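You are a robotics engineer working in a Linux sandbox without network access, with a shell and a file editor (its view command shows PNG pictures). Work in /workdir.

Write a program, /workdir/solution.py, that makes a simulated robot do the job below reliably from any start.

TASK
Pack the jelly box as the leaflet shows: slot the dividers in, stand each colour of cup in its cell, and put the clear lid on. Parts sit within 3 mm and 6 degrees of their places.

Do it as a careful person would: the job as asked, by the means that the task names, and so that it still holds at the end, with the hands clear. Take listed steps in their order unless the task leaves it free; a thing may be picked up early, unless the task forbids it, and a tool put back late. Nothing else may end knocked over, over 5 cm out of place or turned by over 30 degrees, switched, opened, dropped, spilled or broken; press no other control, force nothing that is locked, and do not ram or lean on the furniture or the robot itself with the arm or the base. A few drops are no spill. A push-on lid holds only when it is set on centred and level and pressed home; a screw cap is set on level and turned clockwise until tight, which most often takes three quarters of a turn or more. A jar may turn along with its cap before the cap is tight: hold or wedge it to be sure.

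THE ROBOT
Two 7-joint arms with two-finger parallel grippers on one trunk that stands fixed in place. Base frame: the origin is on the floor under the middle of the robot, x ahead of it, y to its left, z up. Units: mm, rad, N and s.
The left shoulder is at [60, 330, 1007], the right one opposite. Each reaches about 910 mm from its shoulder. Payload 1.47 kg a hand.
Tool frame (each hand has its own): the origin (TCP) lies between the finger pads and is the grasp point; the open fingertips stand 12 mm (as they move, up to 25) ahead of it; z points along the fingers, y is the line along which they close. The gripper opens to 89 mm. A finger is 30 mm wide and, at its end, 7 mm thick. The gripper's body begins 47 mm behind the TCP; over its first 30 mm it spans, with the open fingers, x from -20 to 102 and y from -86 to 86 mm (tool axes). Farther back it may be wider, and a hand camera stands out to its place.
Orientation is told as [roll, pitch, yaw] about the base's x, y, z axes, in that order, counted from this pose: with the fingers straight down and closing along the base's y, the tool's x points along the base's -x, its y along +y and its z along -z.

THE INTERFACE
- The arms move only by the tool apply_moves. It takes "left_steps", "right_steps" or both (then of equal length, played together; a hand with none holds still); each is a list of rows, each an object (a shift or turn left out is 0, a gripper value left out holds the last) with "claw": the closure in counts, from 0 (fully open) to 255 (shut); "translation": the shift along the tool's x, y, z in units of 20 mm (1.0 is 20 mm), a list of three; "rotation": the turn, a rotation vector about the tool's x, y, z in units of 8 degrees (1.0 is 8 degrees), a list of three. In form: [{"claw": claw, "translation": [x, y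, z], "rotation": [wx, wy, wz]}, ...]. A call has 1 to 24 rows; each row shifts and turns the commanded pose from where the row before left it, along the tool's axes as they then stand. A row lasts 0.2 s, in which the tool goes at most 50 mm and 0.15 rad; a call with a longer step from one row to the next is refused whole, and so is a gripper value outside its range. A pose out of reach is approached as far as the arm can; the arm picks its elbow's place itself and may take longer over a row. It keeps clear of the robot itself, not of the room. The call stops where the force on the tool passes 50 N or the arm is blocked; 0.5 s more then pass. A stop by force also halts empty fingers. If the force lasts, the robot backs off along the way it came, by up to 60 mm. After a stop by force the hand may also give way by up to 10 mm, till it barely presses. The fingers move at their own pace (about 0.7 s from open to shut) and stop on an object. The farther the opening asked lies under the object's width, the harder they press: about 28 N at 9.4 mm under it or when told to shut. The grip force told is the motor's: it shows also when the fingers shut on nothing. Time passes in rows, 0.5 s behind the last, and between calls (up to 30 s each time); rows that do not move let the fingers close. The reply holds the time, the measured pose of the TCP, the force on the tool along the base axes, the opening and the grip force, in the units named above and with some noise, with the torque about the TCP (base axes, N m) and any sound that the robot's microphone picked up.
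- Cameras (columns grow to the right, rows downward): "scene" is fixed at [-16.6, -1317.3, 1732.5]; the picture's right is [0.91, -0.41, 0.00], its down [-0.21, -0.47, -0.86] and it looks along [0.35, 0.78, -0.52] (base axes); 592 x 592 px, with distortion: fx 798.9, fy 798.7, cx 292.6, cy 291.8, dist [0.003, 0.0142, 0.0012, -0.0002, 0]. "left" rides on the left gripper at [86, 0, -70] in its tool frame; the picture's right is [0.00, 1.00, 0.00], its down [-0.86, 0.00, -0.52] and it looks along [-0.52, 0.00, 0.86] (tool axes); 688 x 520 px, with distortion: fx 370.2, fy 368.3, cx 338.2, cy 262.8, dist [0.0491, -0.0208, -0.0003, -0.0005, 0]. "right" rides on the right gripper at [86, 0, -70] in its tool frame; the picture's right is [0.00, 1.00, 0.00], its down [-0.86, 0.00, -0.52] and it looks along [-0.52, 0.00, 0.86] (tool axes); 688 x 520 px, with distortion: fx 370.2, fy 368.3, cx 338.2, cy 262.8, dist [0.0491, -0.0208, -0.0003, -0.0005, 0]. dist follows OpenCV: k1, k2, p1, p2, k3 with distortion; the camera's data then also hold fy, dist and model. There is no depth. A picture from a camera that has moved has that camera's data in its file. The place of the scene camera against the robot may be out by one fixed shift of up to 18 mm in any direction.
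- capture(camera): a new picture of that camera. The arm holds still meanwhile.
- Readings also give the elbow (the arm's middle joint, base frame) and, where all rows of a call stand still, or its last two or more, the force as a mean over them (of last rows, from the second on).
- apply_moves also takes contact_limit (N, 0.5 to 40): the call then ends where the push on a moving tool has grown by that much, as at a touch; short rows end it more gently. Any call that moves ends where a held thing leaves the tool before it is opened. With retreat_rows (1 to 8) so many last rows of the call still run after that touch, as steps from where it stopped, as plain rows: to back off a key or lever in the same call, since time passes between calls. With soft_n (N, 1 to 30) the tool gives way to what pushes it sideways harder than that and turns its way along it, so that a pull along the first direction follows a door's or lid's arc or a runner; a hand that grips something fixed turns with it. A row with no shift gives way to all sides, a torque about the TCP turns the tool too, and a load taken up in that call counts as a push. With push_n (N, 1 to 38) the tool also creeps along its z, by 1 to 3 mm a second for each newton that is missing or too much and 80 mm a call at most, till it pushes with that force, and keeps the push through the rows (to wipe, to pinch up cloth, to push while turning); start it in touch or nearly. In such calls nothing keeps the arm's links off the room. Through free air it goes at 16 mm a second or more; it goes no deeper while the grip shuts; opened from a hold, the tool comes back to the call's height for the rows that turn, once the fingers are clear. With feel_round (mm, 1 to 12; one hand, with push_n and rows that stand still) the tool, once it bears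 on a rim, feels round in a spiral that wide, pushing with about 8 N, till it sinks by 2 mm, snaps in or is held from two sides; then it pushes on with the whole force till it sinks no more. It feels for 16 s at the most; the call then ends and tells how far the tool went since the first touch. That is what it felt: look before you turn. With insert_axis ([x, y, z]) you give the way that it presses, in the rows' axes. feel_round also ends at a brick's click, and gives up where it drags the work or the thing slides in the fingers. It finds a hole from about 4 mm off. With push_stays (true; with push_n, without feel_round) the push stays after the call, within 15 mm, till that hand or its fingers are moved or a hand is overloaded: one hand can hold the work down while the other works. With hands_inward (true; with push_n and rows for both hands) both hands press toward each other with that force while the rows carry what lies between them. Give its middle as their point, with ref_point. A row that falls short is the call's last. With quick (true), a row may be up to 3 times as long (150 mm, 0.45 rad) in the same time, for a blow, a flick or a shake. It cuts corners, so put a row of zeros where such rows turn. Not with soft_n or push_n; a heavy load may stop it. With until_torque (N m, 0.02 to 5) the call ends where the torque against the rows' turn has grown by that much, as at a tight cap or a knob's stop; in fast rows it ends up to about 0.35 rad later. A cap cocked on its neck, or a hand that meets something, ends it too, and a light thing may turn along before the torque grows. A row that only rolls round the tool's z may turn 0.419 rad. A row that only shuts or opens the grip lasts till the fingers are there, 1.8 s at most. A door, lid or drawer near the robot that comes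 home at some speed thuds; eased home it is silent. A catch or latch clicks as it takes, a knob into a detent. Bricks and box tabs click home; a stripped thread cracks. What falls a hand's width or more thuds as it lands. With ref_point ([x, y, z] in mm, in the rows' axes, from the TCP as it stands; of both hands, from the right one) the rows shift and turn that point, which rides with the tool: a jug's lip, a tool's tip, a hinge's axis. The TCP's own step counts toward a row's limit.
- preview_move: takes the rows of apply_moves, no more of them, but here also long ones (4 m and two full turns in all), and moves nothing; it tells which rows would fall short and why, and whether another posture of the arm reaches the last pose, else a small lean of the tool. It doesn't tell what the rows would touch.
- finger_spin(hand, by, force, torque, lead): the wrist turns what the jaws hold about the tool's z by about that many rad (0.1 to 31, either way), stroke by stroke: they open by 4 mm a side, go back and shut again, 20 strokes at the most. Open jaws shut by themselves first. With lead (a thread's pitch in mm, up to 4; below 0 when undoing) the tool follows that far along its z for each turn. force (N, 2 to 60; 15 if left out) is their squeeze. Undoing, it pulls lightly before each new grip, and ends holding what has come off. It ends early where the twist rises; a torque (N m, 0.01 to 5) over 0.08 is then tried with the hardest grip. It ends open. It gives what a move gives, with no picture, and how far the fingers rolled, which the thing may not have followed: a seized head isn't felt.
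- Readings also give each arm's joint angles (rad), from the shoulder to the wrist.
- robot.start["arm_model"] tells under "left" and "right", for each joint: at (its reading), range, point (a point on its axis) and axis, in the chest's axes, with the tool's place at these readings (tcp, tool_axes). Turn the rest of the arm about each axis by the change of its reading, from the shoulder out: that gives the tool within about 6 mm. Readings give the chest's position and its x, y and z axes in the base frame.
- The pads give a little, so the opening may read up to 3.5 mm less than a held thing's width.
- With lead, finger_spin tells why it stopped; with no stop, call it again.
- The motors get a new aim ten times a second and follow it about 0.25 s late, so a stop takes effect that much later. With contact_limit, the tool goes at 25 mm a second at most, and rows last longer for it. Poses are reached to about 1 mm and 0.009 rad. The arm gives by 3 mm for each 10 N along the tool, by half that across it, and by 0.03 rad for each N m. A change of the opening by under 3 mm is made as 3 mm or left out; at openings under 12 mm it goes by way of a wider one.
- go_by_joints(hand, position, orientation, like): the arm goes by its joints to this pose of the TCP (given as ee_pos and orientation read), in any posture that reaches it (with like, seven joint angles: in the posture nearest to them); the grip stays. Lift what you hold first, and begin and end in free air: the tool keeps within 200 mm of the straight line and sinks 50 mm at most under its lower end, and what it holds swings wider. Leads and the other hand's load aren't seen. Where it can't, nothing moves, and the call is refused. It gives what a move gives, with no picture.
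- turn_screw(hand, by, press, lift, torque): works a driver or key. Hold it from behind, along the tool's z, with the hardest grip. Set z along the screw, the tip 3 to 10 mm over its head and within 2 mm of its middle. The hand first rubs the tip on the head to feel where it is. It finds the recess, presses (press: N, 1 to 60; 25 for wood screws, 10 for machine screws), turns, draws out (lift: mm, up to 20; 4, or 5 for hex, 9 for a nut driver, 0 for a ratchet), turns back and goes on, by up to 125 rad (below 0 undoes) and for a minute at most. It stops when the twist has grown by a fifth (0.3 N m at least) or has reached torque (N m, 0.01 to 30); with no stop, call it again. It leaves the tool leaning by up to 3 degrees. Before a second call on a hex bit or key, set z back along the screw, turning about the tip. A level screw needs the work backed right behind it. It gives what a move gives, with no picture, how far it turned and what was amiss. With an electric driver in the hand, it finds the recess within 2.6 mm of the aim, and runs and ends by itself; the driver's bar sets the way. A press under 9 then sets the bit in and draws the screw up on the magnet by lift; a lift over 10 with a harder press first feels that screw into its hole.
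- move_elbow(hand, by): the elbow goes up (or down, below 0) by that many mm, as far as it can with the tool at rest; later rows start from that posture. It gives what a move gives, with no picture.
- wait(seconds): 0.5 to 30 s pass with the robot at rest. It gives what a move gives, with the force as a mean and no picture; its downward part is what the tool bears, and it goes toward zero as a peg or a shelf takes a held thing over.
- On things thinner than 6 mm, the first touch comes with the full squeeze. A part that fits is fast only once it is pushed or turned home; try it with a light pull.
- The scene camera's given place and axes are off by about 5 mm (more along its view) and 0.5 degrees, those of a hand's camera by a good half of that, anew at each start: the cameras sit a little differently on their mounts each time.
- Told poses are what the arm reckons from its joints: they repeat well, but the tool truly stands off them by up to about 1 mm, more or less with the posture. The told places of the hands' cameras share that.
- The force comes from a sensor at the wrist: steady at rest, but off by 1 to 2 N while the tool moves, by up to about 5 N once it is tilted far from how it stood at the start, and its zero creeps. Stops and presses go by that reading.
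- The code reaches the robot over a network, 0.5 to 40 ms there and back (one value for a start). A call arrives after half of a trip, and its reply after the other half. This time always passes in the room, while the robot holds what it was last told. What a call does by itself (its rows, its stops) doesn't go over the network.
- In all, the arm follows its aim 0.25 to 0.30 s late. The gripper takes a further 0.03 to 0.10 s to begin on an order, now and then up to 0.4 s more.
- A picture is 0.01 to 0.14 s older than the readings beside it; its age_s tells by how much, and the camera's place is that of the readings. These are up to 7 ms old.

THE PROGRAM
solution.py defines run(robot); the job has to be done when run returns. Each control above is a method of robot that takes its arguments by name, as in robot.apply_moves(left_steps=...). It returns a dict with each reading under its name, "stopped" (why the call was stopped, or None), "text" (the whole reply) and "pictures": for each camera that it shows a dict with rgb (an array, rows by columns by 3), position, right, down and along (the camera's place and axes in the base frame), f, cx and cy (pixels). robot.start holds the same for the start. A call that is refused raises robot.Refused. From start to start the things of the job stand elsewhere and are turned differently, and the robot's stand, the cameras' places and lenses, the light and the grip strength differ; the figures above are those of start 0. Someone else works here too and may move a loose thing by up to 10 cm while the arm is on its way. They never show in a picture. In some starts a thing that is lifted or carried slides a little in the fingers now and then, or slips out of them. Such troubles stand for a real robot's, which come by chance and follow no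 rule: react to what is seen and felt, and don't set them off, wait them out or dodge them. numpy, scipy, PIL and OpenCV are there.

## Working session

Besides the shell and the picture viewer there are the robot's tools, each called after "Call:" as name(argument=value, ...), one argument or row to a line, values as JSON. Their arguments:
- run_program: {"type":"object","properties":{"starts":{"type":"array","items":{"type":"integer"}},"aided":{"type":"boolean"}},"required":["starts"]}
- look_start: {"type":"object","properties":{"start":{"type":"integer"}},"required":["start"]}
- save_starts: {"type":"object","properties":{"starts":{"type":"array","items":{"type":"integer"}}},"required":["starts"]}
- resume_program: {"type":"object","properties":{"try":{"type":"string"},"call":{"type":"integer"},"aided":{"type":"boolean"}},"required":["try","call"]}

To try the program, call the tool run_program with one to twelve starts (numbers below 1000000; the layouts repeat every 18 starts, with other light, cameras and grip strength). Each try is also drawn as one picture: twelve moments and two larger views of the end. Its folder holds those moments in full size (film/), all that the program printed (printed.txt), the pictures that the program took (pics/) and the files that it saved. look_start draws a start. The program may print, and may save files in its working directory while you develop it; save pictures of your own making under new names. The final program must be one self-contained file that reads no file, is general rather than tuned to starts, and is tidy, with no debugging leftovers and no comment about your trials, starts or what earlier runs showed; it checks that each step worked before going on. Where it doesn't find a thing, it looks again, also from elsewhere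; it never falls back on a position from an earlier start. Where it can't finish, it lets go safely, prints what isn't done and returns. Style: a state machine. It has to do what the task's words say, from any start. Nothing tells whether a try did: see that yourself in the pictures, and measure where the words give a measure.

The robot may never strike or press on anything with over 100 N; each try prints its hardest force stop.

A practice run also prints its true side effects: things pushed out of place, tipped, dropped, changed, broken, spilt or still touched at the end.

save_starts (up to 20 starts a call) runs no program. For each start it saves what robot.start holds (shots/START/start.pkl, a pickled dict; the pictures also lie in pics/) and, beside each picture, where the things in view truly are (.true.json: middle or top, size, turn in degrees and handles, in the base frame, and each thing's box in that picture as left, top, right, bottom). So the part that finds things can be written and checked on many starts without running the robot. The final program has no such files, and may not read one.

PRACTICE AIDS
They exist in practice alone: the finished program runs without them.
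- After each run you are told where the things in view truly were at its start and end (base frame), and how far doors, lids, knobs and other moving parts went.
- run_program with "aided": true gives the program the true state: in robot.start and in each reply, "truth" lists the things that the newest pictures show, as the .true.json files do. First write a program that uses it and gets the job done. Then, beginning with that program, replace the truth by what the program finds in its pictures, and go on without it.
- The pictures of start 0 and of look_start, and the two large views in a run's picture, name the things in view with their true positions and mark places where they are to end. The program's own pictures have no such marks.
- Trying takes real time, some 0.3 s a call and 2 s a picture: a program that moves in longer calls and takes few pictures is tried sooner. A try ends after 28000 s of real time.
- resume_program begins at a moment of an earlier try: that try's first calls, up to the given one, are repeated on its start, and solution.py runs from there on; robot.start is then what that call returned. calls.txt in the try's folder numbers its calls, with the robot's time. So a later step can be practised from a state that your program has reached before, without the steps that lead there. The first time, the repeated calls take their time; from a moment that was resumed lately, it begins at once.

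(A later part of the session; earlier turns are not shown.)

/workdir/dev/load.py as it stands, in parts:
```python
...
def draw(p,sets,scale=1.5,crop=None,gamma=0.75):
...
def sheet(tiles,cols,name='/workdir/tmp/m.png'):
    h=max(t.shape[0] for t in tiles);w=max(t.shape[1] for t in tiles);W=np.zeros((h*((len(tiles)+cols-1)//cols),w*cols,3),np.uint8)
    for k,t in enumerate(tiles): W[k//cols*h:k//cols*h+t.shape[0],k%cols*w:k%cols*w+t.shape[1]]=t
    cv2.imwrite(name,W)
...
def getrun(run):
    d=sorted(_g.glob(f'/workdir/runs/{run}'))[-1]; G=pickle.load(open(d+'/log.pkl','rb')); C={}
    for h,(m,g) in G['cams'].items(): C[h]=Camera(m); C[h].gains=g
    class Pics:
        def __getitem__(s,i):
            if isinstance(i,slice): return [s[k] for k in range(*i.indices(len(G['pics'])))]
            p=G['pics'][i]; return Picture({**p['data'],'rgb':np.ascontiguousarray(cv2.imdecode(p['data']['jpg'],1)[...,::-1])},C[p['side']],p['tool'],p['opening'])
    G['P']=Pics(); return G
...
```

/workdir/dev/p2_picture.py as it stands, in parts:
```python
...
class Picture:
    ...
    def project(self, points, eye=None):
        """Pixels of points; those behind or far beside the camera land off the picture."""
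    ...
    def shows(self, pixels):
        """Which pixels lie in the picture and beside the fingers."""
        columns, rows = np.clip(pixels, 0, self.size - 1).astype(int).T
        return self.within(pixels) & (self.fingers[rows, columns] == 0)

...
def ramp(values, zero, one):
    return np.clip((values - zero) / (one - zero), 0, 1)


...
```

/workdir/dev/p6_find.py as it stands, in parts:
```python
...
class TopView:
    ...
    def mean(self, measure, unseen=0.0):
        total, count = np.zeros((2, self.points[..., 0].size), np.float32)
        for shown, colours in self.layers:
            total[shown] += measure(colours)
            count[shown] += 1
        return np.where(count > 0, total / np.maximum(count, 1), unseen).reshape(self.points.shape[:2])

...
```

Call:
run_program(
  starts=[19,22,24,26,28,31,33,35],
  aided=true,
)

```text
start 19: the program ran to its end; ended at 503 s after 412 calls; force stops 0; side effects: none; picture: runs/012_start19/film.png
truly, at the start (base frame, mm): blue gift box base middle [509.0, 1.0, 784.0], turned -167.0 degrees; long divider middle [443.0, -233.0, 789.0], turned -90.0 degrees; short divider middle [479.0, -173.0, 789.0], turned -90.0 degrees; short divider middle [479.0, -293.0, 789.0], turned -90.0 degrees; short divider middle [515.0, -233.0, 789.0], turned -90.0 degrees; red jelly cup middle [406.0, 172.0, 792.0], turned 65.0 degrees; orange jelly cup middle [506.0, 127.0, 792.0], turned -104.0 degrees; green jelly cup middle [544.0, 187.0, 792.0], turned 96.0 degrees; purple jelly cup middle [416.0, 269.0, 792.0], turned -138.0 degrees; red jelly cup middle [660.0, 197.0, 792.0], turned -62.0 degrees; orange jelly cup middle [635.0, 275.0, 792.0], turned 79.0 degrees; green jelly cup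 middle [477.0, 228.0, 792.0], turned -96.0 degrees; purple jelly cup middle [451.0, 394.0, 792.0], turned -82.0 degrees; clear lid middle [622.0, -233.0, 808.0], turned -90.0 degrees; divider holder middle [479.0, -233.0, 777.0], turned -90.0 degrees; brown work board middle [549.0, 22.0, 764.0], turned -90.0 degrees
truly, at the end (base frame, mm): blue gift box base middle [509.0, 1.0, 784.0], turned -167.0 degrees; long divider middle [499.0, -119.0, 795.0], turned -58.0 degrees; short divider middle [488.0, -161.0, 809.0], turned -90.0 degrees; short divider middle [493.0, -223.0, 801.0], turned -88.0 degrees; short divider middle [553.0, -179.0, 797.0], turned -90.0 degrees; red jelly cup middle [406.0, 172.0, 792.0], turned 65.0 degrees; orange jelly cup middle [506.0, 127.0, 792.0], turned -104.0 degrees; green jelly cup middle [544.0, 187.0, 792.0], turned 96.0 degrees; purple jelly cup middle [416.0, 269.0, 792.0], turned -138.0 degrees; red jelly cup middle [660.0, 197.0, 792.0], turned -62.0 degrees; orange jelly cup middle [635.0, 275.0, 792.0], turned 79.0 degrees; green jelly cup middle [477.0, 228.0, 792.0], turned -96.0 degrees; purple jelly cup middle [451.0, 394.0, 792.0], turned -82.0 degrees; clear lid middle [622.0, -233.0, 808.0], turned -90.0 degrees
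truly, parts that move: upper blank right front tab turns from 90 (shut) to 0 (open) degrees: -0 at the start, -0 to -0 on the way, -0 at the end
setback: the fingers missed the short divider

start 22: the program ran to its end; ended at 377 s after 299 calls; force stops 0; side effects: none; picture: runs/012_start22/film.png
truly, at the start (base frame, mm): blue gift box base middle [676.0, 61.0, 784.0], turned -168.0 degrees; long divider middle [543.0, -184.0, 789.0], turned -89.0 degrees; short divider middle [578.0, -123.0, 789.0], turned -89.0 degrees; short divider middle [580.0, -243.0, 789.0], turned -89.0 degrees; short divider middle [615.0, -182.0, 789.0], turned -89.0 degrees; red jelly cup middle [631.0, 483.0, 777.0], turned 1.0 degrees; orange jelly cup middle [635.0, 314.0, 792.0], turned 158.0 degrees; green jelly cup middle [558.0, 489.0, 777.0], turned -84.0 degrees; purple jelly cup middle [508.0, 391.0, 792.0], turned -94.0 degrees; red jelly cup middle [515.0, 101.0, 792.0], turned 35.0 degrees; orange jelly cup middle [767.0, 401.0, 792.0], turned -17.0 degrees; green jelly cup middle [502.0, 175.0, 792.0], turned 81.0 degrees; purple jelly cup middle [725.0, 272.0, 792.0], turned 107.0 degrees; clear lid middle [722.0, -181.0, 808.0], turned -89.0 degrees; divider holder middle [579.0, -183.0, 777.0], turned -89.0 degrees
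truly, at the end (base frame, mm): blue gift box base middle [676.0, 61.0, 784.0], turned -168.0 degrees; long divider middle [655.0, 48.0, 802.0], turned 12.0 degrees; short divider middle [617.0, -67.0, 799.0], turned -87.0 degrees; short divider middle [636.0, -167.0, 779.0], turned -89.0 degrees; short divider middle [597.0, -185.0, 787.0], turned -89.0 degrees; red jelly cup middle [631.0, 483.0, 777.0], turned 1.0 degrees; orange jelly cup middle [635.0, 314.0, 792.0], turned 158.0 degrees; green jelly cup middle [558.0, 489.0, 777.0], turned -84.0 degrees; purple jelly cup middle [508.0, 391.0, 792.0], turned -94.0 degrees; red jelly cup middle [515.0, 101.0, 792.0], turned 35.0 degrees; orange jelly cup middle [767.0, 401.0, 792.0], turned -17.0 degrees; green jelly cup middle [502.0, 175.0, 792.0], turned 81.0 degrees; purple jelly cup middle [725.0, 272.0, 792.0], turned 107.0 degrees; clear lid middle [722.0, -181.0, 808.0], turned -89.0 degrees

start 24: the program ran to its end; ended at 732 s after 578 calls; force stops 0; side effects: none; picture: runs/012_start24/film.png
truly, at the start (base frame, mm): blue gift box base middle [612.0, 120.0, 784.0], turned 92.0 degrees; long divider middle [449.0, -145.0, 789.0], turned -90.0 degrees; short divider middle [485.0, -85.0, 789.0], turned -90.0 degrees; short divider middle [485.0, -205.0, 789.0], turned -90.0 degrees; short divider middle [521.0, -145.0, 789.0], turned -90.0 degrees; red jelly cup middle [518.0, 420.0, 792.0], turned -3.0 degrees; orange jelly cup middle [429.0, 286.0, 792.0], turned 98.0 degrees; green jelly cup middle [607.0, 521.0, 777.0], turned -174.0 degrees; purple jelly cup middle [505.0, 350.0, 792.0], turned 104.0 degrees; red jelly cup middle [472.0, 32.0, 792.0],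 turned 168.0 degrees; orange jelly cup middle [457.0, 516.0, 777.0], turned -150.0 degrees; green jelly cup middle [430.0, 137.0, 792.0], turned 108.0 degrees; purple jelly cup middle [589.0, 275.0, 792.0], turned 36.0 degrees; clear lid middle [628.0, -145.0, 808.0], turned -90.0 degrees; divider holder middle [485.0, -145.0, 777.0], turned -90.0 degrees; brown work board middle [555.0, 110.0, 764.0], turned -90.0 degrees
truly, at the end (base frame, mm): blue gift box base middle [612.0, 120.0, 784.0], turned 92.0 degrees; long divider middle [463.0, -145.0, 787.0], turned -90.0 degrees; short divider middle [603.0, 142.0, 788.0], turned -88.0 degrees; short divider middle [556.0, -115.0, 784.0], turned -78.0 degrees; short divider middle [596.0, -17.0, 770.0], turned -5.0 degrees; red jelly cup middle [518.0, 420.0, 792.0], turned -3.0 degrees; orange jelly cup middle [429.0, 286.0, 792.0], turned 98.0 degrees; green jelly cup middle [607.0, 521.0, 777.0], turned -174.0 degrees; purple jelly cup middle [505.0, 350.0, 792.0], turned 104.0 degrees; red jelly cup middle [472.0, 32.0, 792.0], turned 168.0 degrees; orange jelly cup middle [457.0, 516.0, 777.0], turned -150.0 degrees; green jelly cup middle [430.0, 137.0, 792.0], turned 108.0 degrees; purple jelly cup middle [589.0, 275.0, 792.0], turned 36.0 degrees; clear lid middle [628.0, -145.0, 808.0], turned -90.0 degrees; divider holder middle [485.0, -145.0, 777.0], turned -90.0 degrees
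setback: the long divider has slipped out of the fingers
setback: not found: long divider
setback: not found: short divider, short divider

start 26: the program ran to its end; ended at 496 s after 408 calls; force stops 0; side effects: none; picture: runs/012_start26/film.png
truly, at the start (base frame, mm): blue gift box base middle [575.0, 60.0, 784.0], turned -90.0 degrees; long divider middle [449.0, -195.0, 789.0], turned -90.0 degrees; short divider middle [485.0, -135.0, 789.0], turned -90.0 degrees; short divider middle [485.0, -255.0, 789.0], turned -90.0 degrees; short divider middle [521.0, -195.0, 789.0], turned -90.0 degrees; red jelly cup middle [550.0, 378.0, 792.0], turned -72.0 degrees; orange jelly cup middle [457.0, -46.0, 792.0], turned 168.0 degrees; green jelly cup middle [414.0, 282.0, 792.0], turned -109.0 degrees; purple jelly cup middle [433.0, 355.0, 792.0], turned 156.0 degrees; red jelly cup middle [596.0, 218.0, 792.0], turned 74.0 degrees; orange jelly cup middle [648.0, 394.0, 792.0], turned -97.0 degrees; green jelly cup middle [505.0, 264.0, 792.0], turned 74.0 degrees; purple jelly cup middle [460.0, 92.0, 792.0], turned 41.0 degrees; clear lid middle [628.0, -195.0, 808.0], turned -90.0 degrees; brown work board middle [555.0, 60.0, 764.0], turned -90.0 degrees; divider holder middle [485.0, -195.0, 777.0], turned -90.0 degrees
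truly, at the end (base frame, mm): blue gift box base middle [576.0, 92.0, 807.0], turned -90.0 degrees; long divider middle [505.0, -98.0, 787.0], turned -90.0 degrees; short divider middle [576.0, 85.0, 796.0], turned -34.0 degrees; short divider middle [576.0, 14.0, 793.0], turned -15.0 degrees; short divider middle [521.0, -195.0, 789.0], turned -90.0 degrees; red jelly cup middle [550.0, 378.0, 792.0], turned -72.0 degrees; orange jelly cup middle [457.0, -46.0, 792.0], turned 168.0 degrees; green jelly cup middle [414.0, 282.0, 792.0], turned -109.0 degrees; purple jelly cup middle [433.0, 355.0, 792.0], turned 156.0 degrees; red jelly cup middle [596.0, 218.0, 792.0], turned 74.0 degrees; orange jelly cup middle [648.0, 394.0, 792.0], turned -97.0 degrees; green jelly cup middle [505.0, 264.0, 792.0], turned 74.0 degrees; purple jelly cup middle [460.0, 92.0, 792.0], turned 41.0 degrees; clear lid middle [628.0, -195.0, 808.0], turned -90.0 degrees
setback: the fingers missed the short divider

start 28: the program ran to its end; ended at 357 s after 297 calls; force stops 0; side effects: none; picture: runs/012_start28/film.png
truly, at the start (base frame, mm): blue gift box base middle [509.0, 122.0, 784.0], turned -9.0 degrees; long divider middle [399.0, -145.0, 789.0], turned -90.0 degrees; short divider middle [435.0, -85.0, 789.0], turned -90.0 degrees; short divider middle [435.0, -205.0, 789.0], turned -90.0 degrees; short divider middle [471.0, -145.0, 789.0], turned -90.0 degrees; red jelly cup middle [483.0, 359.0, 792.0], turned -140.0 degrees; orange jelly cup middle [425.0, 504.0, 783.0], turned 85.0 degrees; green jelly cup middle [469.0, 268.0, 792.0], turned 98.0 degrees; purple jelly cup middle [519.0, 428.0, 792.0], turned -177.0 degrees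; red jelly cup middle [553.0, 320.0, 792.0], turned 46.0 degrees; orange jelly cup middle [524.0, 530.0, 777.0], turned 168.0 degrees; green jelly cup middle [328.0, 395.0, 777.0], turned -91.0 degrees; purple jelly cup middle [368.0, 246.0, 792.0], turned 42.0 degrees; clear lid middle [578.0, -145.0, 808.0], turned -90.0 degrees; divider holder middle [435.0, -145.0, 777.0], turned -90.0 degrees; brown work board middle [505.0, 110.0, 764.0], turned -90.0 degrees
truly, at the end (base frame, mm): blue gift box base middle [509.0, 122.0, 784.0], turned -9.0 degrees; long divider middle [506.0, 97.0, 788.0], turned -19.0 degrees; short divider middle [455.0, -8.0, 795.0], turned -93.0 degrees; short divider middle [517.0, 88.0, 817.0], turned -99.0 degrees; short divider middle [496.0, -115.0, 784.0], turned -92.0 degrees; red jelly cup middle [483.0, 359.0, 792.0], turned -140.0 degrees; orange jelly cup middle [425.0, 504.0, 783.0], turned 85.0 degrees; green jelly cup middle [469.0, 268.0, 792.0], turned 98.0 degrees; purple jelly cup middle [519.0, 428.0, 792.0], turned -177.0 degrees; red jelly cup middle [553.0, 320.0, 792.0], turned 46.0 degrees; orange jelly cup middle [524.0, 530.0, 777.0], turned 168.0 degrees; green jelly cup middle [328.0, 395.0, 777.0], turned -91.0 degrees; purple jelly cup middle [368.0, 246.0, 792.0], turned 42.0 degrees; clear lid middle [578.0, -145.0, 808.0], turned -90.0 degrees

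start 31: the program ran to its end; ended at 387 s after 322 calls; force stops 0; side effects: none; picture: runs/012_start31/film.png
truly, at the start (base frame, mm): blue gift box base middle [575.0, 10.0, 784.0], turned -90.0 degrees; long divider middle [449.0, -245.0, 789.0], turned -90.0 degrees; short divider middle [485.0, -185.0, 789.0], turned -90.0 degrees; short divider middle [485.0, -305.0, 789.0], turned -90.0 degrees; short divider middle [521.0, -245.0, 789.0], turned -90.0 degrees; red jelly cup middle [374.0, 164.0, 777.0], turned 98.0 degrees; orange jelly cup middle [606.0, 186.0, 792.0], turned -87.0 degrees; green jelly cup middle [633.0, 343.0, 792.0], turned 96.0 degrees; purple jelly cup middle [668.0, 279.0, 792.0], turned 90.0 degrees; red jelly cup middle [433.0, -21.0, 792.0], turned 34.0 degrees; orange jelly cup middle [438.0, 302.0, 792.0], turned 113.0 degrees; green jelly cup middle [621.0, 432.0, 777.0], turned -154.0 degrees; purple jelly cup middle [673.0, 210.0, 792.0], turned -82.0 degrees; clear lid middle [646.0, -272.0, 808.0], turned 91.0 degrees; divider holder middle [485.0, -245.0, 777.0], turned -90.0 degrees; brown work board middle [555.0, 10.0, 764.0], turned -90.0 degrees
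truly, at the end (base frame, mm): blue gift box base middle [575.0, 10.0, 784.0], turned -90.0 degrees; long divider middle [575.0, 11.0, 788.0], turned -90.0 degrees; short divider middle [557.0, -26.0, 803.0], turned -52.0 degrees; short divider middle [547.0, -228.0, 782.0], turned -63.0 degrees; short divider middle [565.0, -194.0, 770.0], turned -80.0 degrees; orange jelly cup middle [606.0, 186.0, 792.0], turned -86.0 degrees; green jelly cup middle [633.0, 343.0, 792.0], turned 96.0 degrees; purple jelly cup middle [668.0, 279.0, 792.0], turned 91.0 degrees; orange jelly cup middle [438.0, 302.0, 792.0], turned 114.0 degrees; green jelly cup middle [621.0, 432.0, 777.0], turned -154.0 degrees; purple jelly cup middle [673.0, 210.0, 792.0], turned -82.0 degrees; clear lid middle [646.0, -272.0, 808.0], turned 91.0 degrees; divider holder middle [484.0, -245.0, 777.0], turned -89.0 degrees
truly, parts that move: upper blank right front tab turns from 90 (shut) to 0 (open) degrees: -0 at the start, -0 to -0 on the way, -0 at the end

start 33: the program ran to its end; ended at 350 s after 294 calls; force stops 0; side effects: none; picture: runs/012_start33/film.png
truly, at the start (base frame, mm): blue gift box base middle [629.0, 69.0, 784.0], turned -90.0 degrees; long divider middle [503.0, -186.0, 789.0], turned -90.0 degrees; short divider middle [539.0, -126.0, 789.0], turned -90.0 degrees; short divider middle [540.0, -246.0, 789.0], turned -90.0 degrees; short divider middle [575.0, -186.0, 789.0], turned -90.0 degrees; red jelly cup middle [537.0, 485.0, 777.0], turned 148.0 degrees; orange jelly cup middle [419.0, 52.0, 777.0], turned -65.0 degrees; green jelly cup middle [577.0, 267.0, 792.0], turned 130.0 degrees; purple jelly cup middle [600.0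, 373.0, 792.0], turned -177.0 degrees; red jelly cup middle [701.0, 433.0, 792.0], turned -63.0 degrees; orange jelly cup middle [721.0, 246.0, 792.0], turned 161.0 degrees; green jelly cup middle [475.0, 381.0, 792.0], turned 61.0 degrees; purple jelly cup middle [432.0, 298.0, 777.0], turned -63.0 degrees; clear lid middle [682.0, -186.0, 808.0], turned -90.0 degrees; divider holder middle [539.0, -186.0, 777.0], turned -90.0 degrees; brown work board middle [609.0, 69.0, 764.0], turned -90.0 degrees
truly, at the end (base frame, mm): blue gift box base middle [629.0, 69.0, 784.0], turned -90.0 degrees; long divider middle [602.0, 10.0, 800.0], turned 145.0 degrees; short divider middle [524.0, -124.0, 787.0], turned -90.0 degrees; short divider middle [561.0, -218.0, 801.0], turned -81.0 degrees; short divider middle [635.0, 22.0, 788.0], turned -30.0 degrees; red jelly cup middle [537.0, 485.0, 777.0], turned 148.0 degrees; green jelly cup middle [577.0, 267.0, 792.0], turned 130.0 degrees; purple jelly cup middle [600.0, 373.0, 792.0], turned -177.0 degrees; red jelly cup middle [701.0, 433.0, 792.0], turned -63.0 degrees; orange jelly cup middle [721.0, 246.0, 792.0], turned 161.0 degrees; green jelly cup middle [475.0, 381.0, 792.0], turned 61.0 degrees; purple jelly cup middle [432.0, 298.0, 777.0], turned -63.0 degrees; clear lid middle [682.0, -186.0, 808.0], turned -90.0 degrees

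start 35: the program ran to its end; ended at 623 s after 521 calls; force stops 0; side effects: none; picture: runs/012_start35/film.png
truly, at the start (base frame, mm): blue gift box base middle [675.0, 60.0, 784.0], turned -90.0 degrees; long divider middle [549.0, -195.0, 789.0], turned -90.0 degrees; short divider middle [585.0, -135.0, 789.0], turned -90.0 degrees; short divider middle [585.0, -255.0, 789.0], turned -90.0 degrees; short divider middle [621.0, -195.0, 789.0], turned -90.0 degrees; red jelly cup middle [553.0, 479.0, 777.0], turned 174.0 degrees; orange jelly cup middle [578.0, 71.0, 792.0], turned -93.0 degrees; green jelly cup middle [530.0, 262.0, 792.0], turned 64.0 degrees; purple jelly cup middle [513.0, 101.0, 792.0], turned 57.0 degrees; red jelly cup middle [777.0, 383.0, 792.0], turned 157.0 degrees; orange jelly cup middle [559.0, 187.0, 792.0], turned 71.0 degrees; green jelly cup middle [689.0, 389.0, 792.0], turned -166.0 degrees; purple jelly cup middle [633.0, 227.0, 792.0], turned -97.0 degrees; clear lid middle [728.0, -195.0, 808.0], turned -90.0 degrees; divider holder middle [585.0, -195.0, 777.0], turned -90.0 degrees; brown work board middle [655.0, 60.0, 764.0], turned -90.0 degrees
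truly, at the end (base frame, mm): blue gift box base middle [728.0, 96.0, 784.0], turned -91.0 degrees; long divider middle [728.0, 96.0, 788.0], turned -91.0 degrees; short divider middle [729.0, 147.0, 788.0], turned -1.0 degrees; short divider middle [728.0, 96.0, 788.0], turned -1.0 degrees; short divider middle [656.0, -174.0, 770.0], turned -90.0 degrees; red jelly cup middle [553.0, 479.0, 777.0], turned 174.0 degrees; orange jelly cup middle [578.0, 71.0, 792.0], turned -93.0 degrees; green jelly cup middle [530.0, 262.0, 792.0], turned 64.0 degrees; purple jelly cup middle [513.0, 101.0, 792.0], turned 57.0 degrees; red jelly cup middle [777.0, 383.0, 792.0], turned 157.0 degrees; orange jelly cup middle [559.0, 187.0, 792.0], turned 70.0 degrees; green jelly cup middle [689.0, 389.0, 792.0], turned -166.0 degrees; purple jelly cup middle [633.0, 227.0, 792.0], turned -98.0 degrees; clear lid middle [728.0, -195.0, 808.0], turned -90.0 degrees
setback: the box's floor is not where it seemed to be
```

```bash
cd /workdir && python3 dev/brief.py 012 | cut -c1-150 | grep -v "^[0-9]* world" ; grep -h " drop " runs/012*/log.txt | awk '{print $3,$5}' | tr '\n' ';'; cat > tmp/v5.py <<'E'
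exec(open('/workdir/dev/load.py').read())
import glob
T=[]
for d in sorted(glob.glob('/workdir/runs/012*')):
    G=getrun(d.split('/')[-1]); n=len(G['pics']); P=G['P'][n-24:n]
    tr={}
    for i in range(n-24,n):
        for t in G['pics'][i]['truth']:
            if 'divider' in t['name'] and 'holder' not in t['name']: tr[tuple(t['centre'])]=t
    print(d[-2:],[(t['name'][0],t['centre'][2],t['tilt']) for t in tr.values()])
    C=np.array(list(tr)); c=(C.min(0)+C.max(0))/2
    p=max(P,key=lambda p:p.shows(p.project(C)).sum()-np.linalg.norm(p.project(c[None])[0]-[344,150])/400)
    u=p.project(c[None])[0].astype(int); x0,y0=np.clip(u[0]-240,0,208),np.clip(u[1]-130,0,260)
    T.append(draw(p,[],1,(x0,y0,x0+480,y0+260)))
sheet(T,3)
E
python3 tmp/v5.py
```

```text
# 012_start19 503 == <lambda> p99 cpu74
207 lond r c0/9 o2
232 shod r c0/8 o2
254 shod r c0/9 miss[0.1, 0.2, 5.3] o22
  !! grasp 256 SETBACK the fingers missed the short divider
363 shod l c0/12 o2
395 shod r c0/8 o2
# 012_start22 377 == <lambda> p72 cpu64
202 lond r c10/19 o2 ERR(ins sho  p42 [-1.2, 0.8, -2.6]) ERR(gra sho  p43 [-1.2, 0.8, -2.8])
235 shod l c10/22 o2
262 shod l c20/32 o2
294 shod r c0/10 o5
# 012_start24 732 == <lambda> p145 cpu162
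214 lond l c0/9 o2 DIP(0.00,20.30)
  !! grasp 218 SETBACK the long divider has slipped out of the fingers
  !! choose 296 SETBACK not found: long divider
 ERR(ins lon  p88 [21.8, 9.4, 0.6]) ERR(gra lon  p89 [21.9, 9.3, 0.8])
459 lond l c0/10 o2
483 shod l c0/9 o2
  !! choose 490 SETBACK not found: short divider, short divider
622 shod l c0/7 o2
646 shod l c0/10 o2
# 012_start26 496 == <lambda> p99 cpu69
199 lond r c0/9 o2
222 shod r c0/9 o2
247 shod r c0/9 miss[1.1, 0.5, 6.5] o22
  !! grasp 249 SETBACK the fingers missed the short divider
 ERR(ins sho  p70 [2.3, -94.8, 11.1]) ERR(gra sho  p71 [2.1, -94.7, 11.0])
361 shod l c0/14 o4
391 shod r c0/9 o2
# 012_start28 357 == <lambda> p72 cpu61
205 lond r c0/9 o2
230 shod r c0/10 o2
252 shod r c0/11 o2
276 shod r c0/9 o2
# 012_start31 386 == <lambda> p76 cpu61
204 lond r c0/11 o2 d-2 seat[0.3, 0.4, -1.9]
262 shod r c0/11 o2
285 shod r c0/13 o2
307 shod r c0/15 o2
# 012_start33 350 == <lambda> p72 cpu61
198 lond r c0/14 o2
225 shod r c0/11 o2
246 shod r c0/11 o2
269 shod r c10/20 o2
# 012_start35 623 == <lambda> p116 cpu71
  !! calibrate_cameras 117 SETBACK the box's floor is not where it seemed to be
337 lond l c10/26 o2 d-1 seat[-1.5, -0.6, -0.8]
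399 shod l c0/10 o2 d0 seat[0.7, -0.3, -1.1]
455 shod l c30/45 o2 slid[3.0, -0.0, -0.0]0.0 HERR[3.1, 0.1, -1.1] slid[-3.5, 0.0, -0.0]0.0 d-1 seat[0.2, -0.2, 0.2]
523 shod r c10/37 o2
long 0.45;short 0.25;short 0.10;short 0.25;long 0.70;short 0.25;short 0.25;short 0.00;long 0.90;short 0.70;short 0.00;short 0.25;long 0.25;short 0.70;short 0.70;short 0.90;long 0.90;short 0.10;short 0.90;short 0.25;short 0.25;short 0.25;short 0.70;long 0.70;short 0.00;short 0.10;short 0.70;short 0.10;19 [('l', 795.0, 101), ('s', 809.0, 10), ('s', 801.0, 0), ('s', 797.0, 47)]
22 [('l', 802.0, 8), ('s', 799.0, 19), ('s', 801.0, 0), ('s', 789.0, 0), ('s', 799.0, 19), ('s', 779.0, 127), ('s', 787.0, 90)]
24 [('l', 787.0, 90), ('s', 788.0, 0), ('s', 789.0, 0), ('s', 770.0, 90), ('l', 787.0, 90), ('s', 784.0, 15)]
26 [('l', 787.0, 90), ('s', 796.0, 80), ('s', 793.0, 44), ('s', 789.0, 0)]
28 [('l', 788.0, 5), ('s', 789.0, 0), ('s', 817.0, 9), ('s', 784.0, 0), ('s', 795.0, 14)]
31 [('l', 788.0, 0), ('s', 789.0, 0), ('s', 782.0, 107), ('s', 770.0, 90), ('s', 803.0, 94)]
33 [('l', 800.0, 90), ('s', 787.0, 90), ('s', 801.0, 0), ('s', 789.0, 0), ('s', 787.0, 90), ('s', 801.0, 0), ('s', 788.0, 0)]
35 [('s', 788.0, 0), ('s', 788.0, 0), ('s', 770.0, 90)]
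```

View /workdir/tmp/m.png

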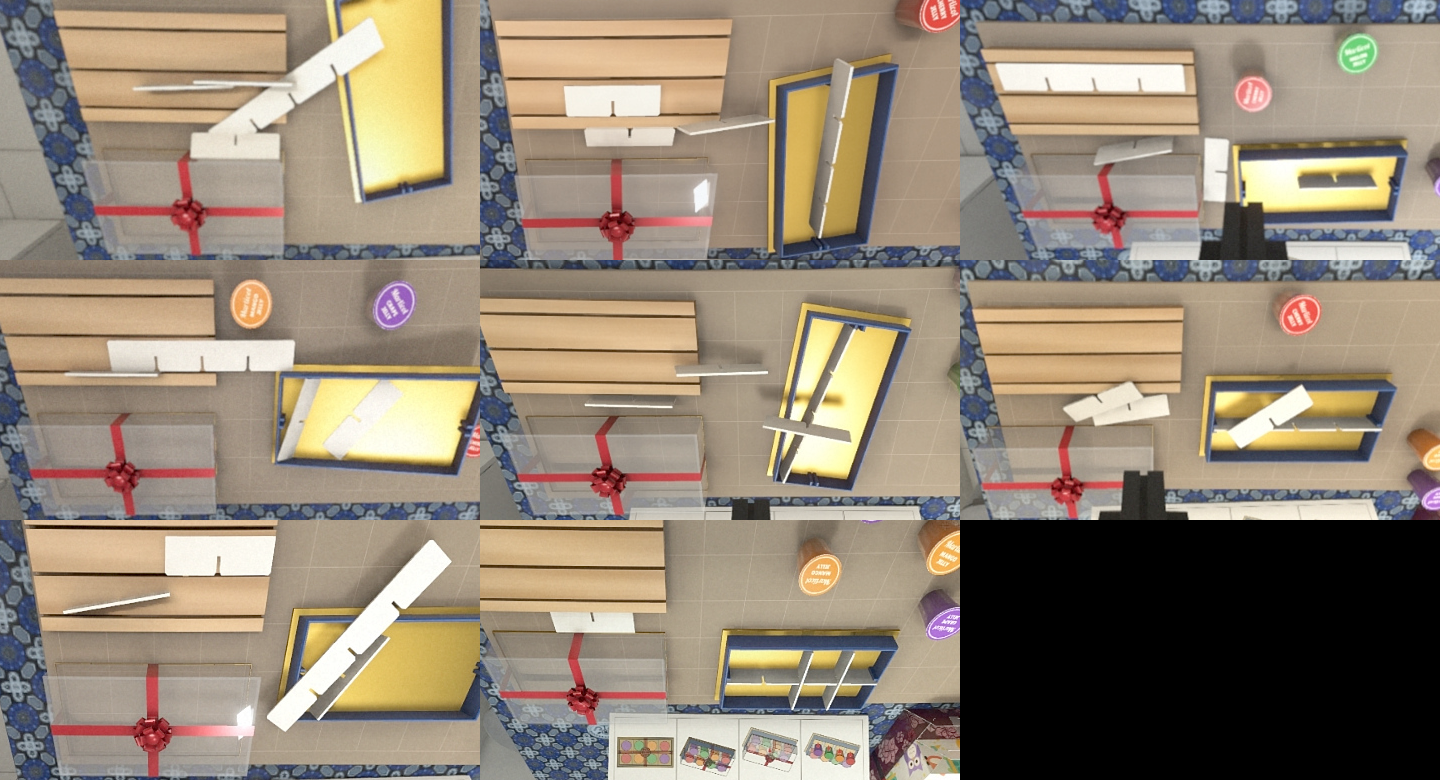

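```bash
cd /workdir && cat > tmp/v6.py <<'E'
exec(open('/workdir/dev/load.py').read())
import glob
T=[]
def paleness(c): return (c.min(-1)+12)/(c.max(-1)+12)
for r in (19,22,24,26,28,31,33,35):
    G=getrun(f'012_start{r}'); n=len(G['pics']); P=G['P'][n-24:n]
    C=np.array([t['centre'] for i in range(n-24,n) for t in G['pics'][i]['truth'] if 'divider' in t['name'] and 'holder' not in t['name']]); c=(C.min(0)+C.max(0))/2
    p=max(P,key=lambda p:p.shows(p.project(C)).mean()*4-np.linalg.norm(p.project(c[None])[0]-[344,150])/400)
    u=p.project(c[None])[0].astype(int); x0,y0=np.clip(u[0]-220,0,248),np.clip(u[1]-110,0,300)
    v=paleness(p.smooth*p.camera.gains)[y0:y0+220,x0:x0+440]
    T.append(cv2.applyColorMap((ramp(v,0.5,1)*255).astype(np.uint8),cv2.COLORMAP_TURBO))
T.append(cv2.applyColorMap(np.tile((np.arange(440)//44*25.5+12).astype(np.uint8),(40,1)),cv2.COLORMAP_TURBO))
sheet(T,3)
E
python3 tmp/v6.py
```

```text
(no output)
```

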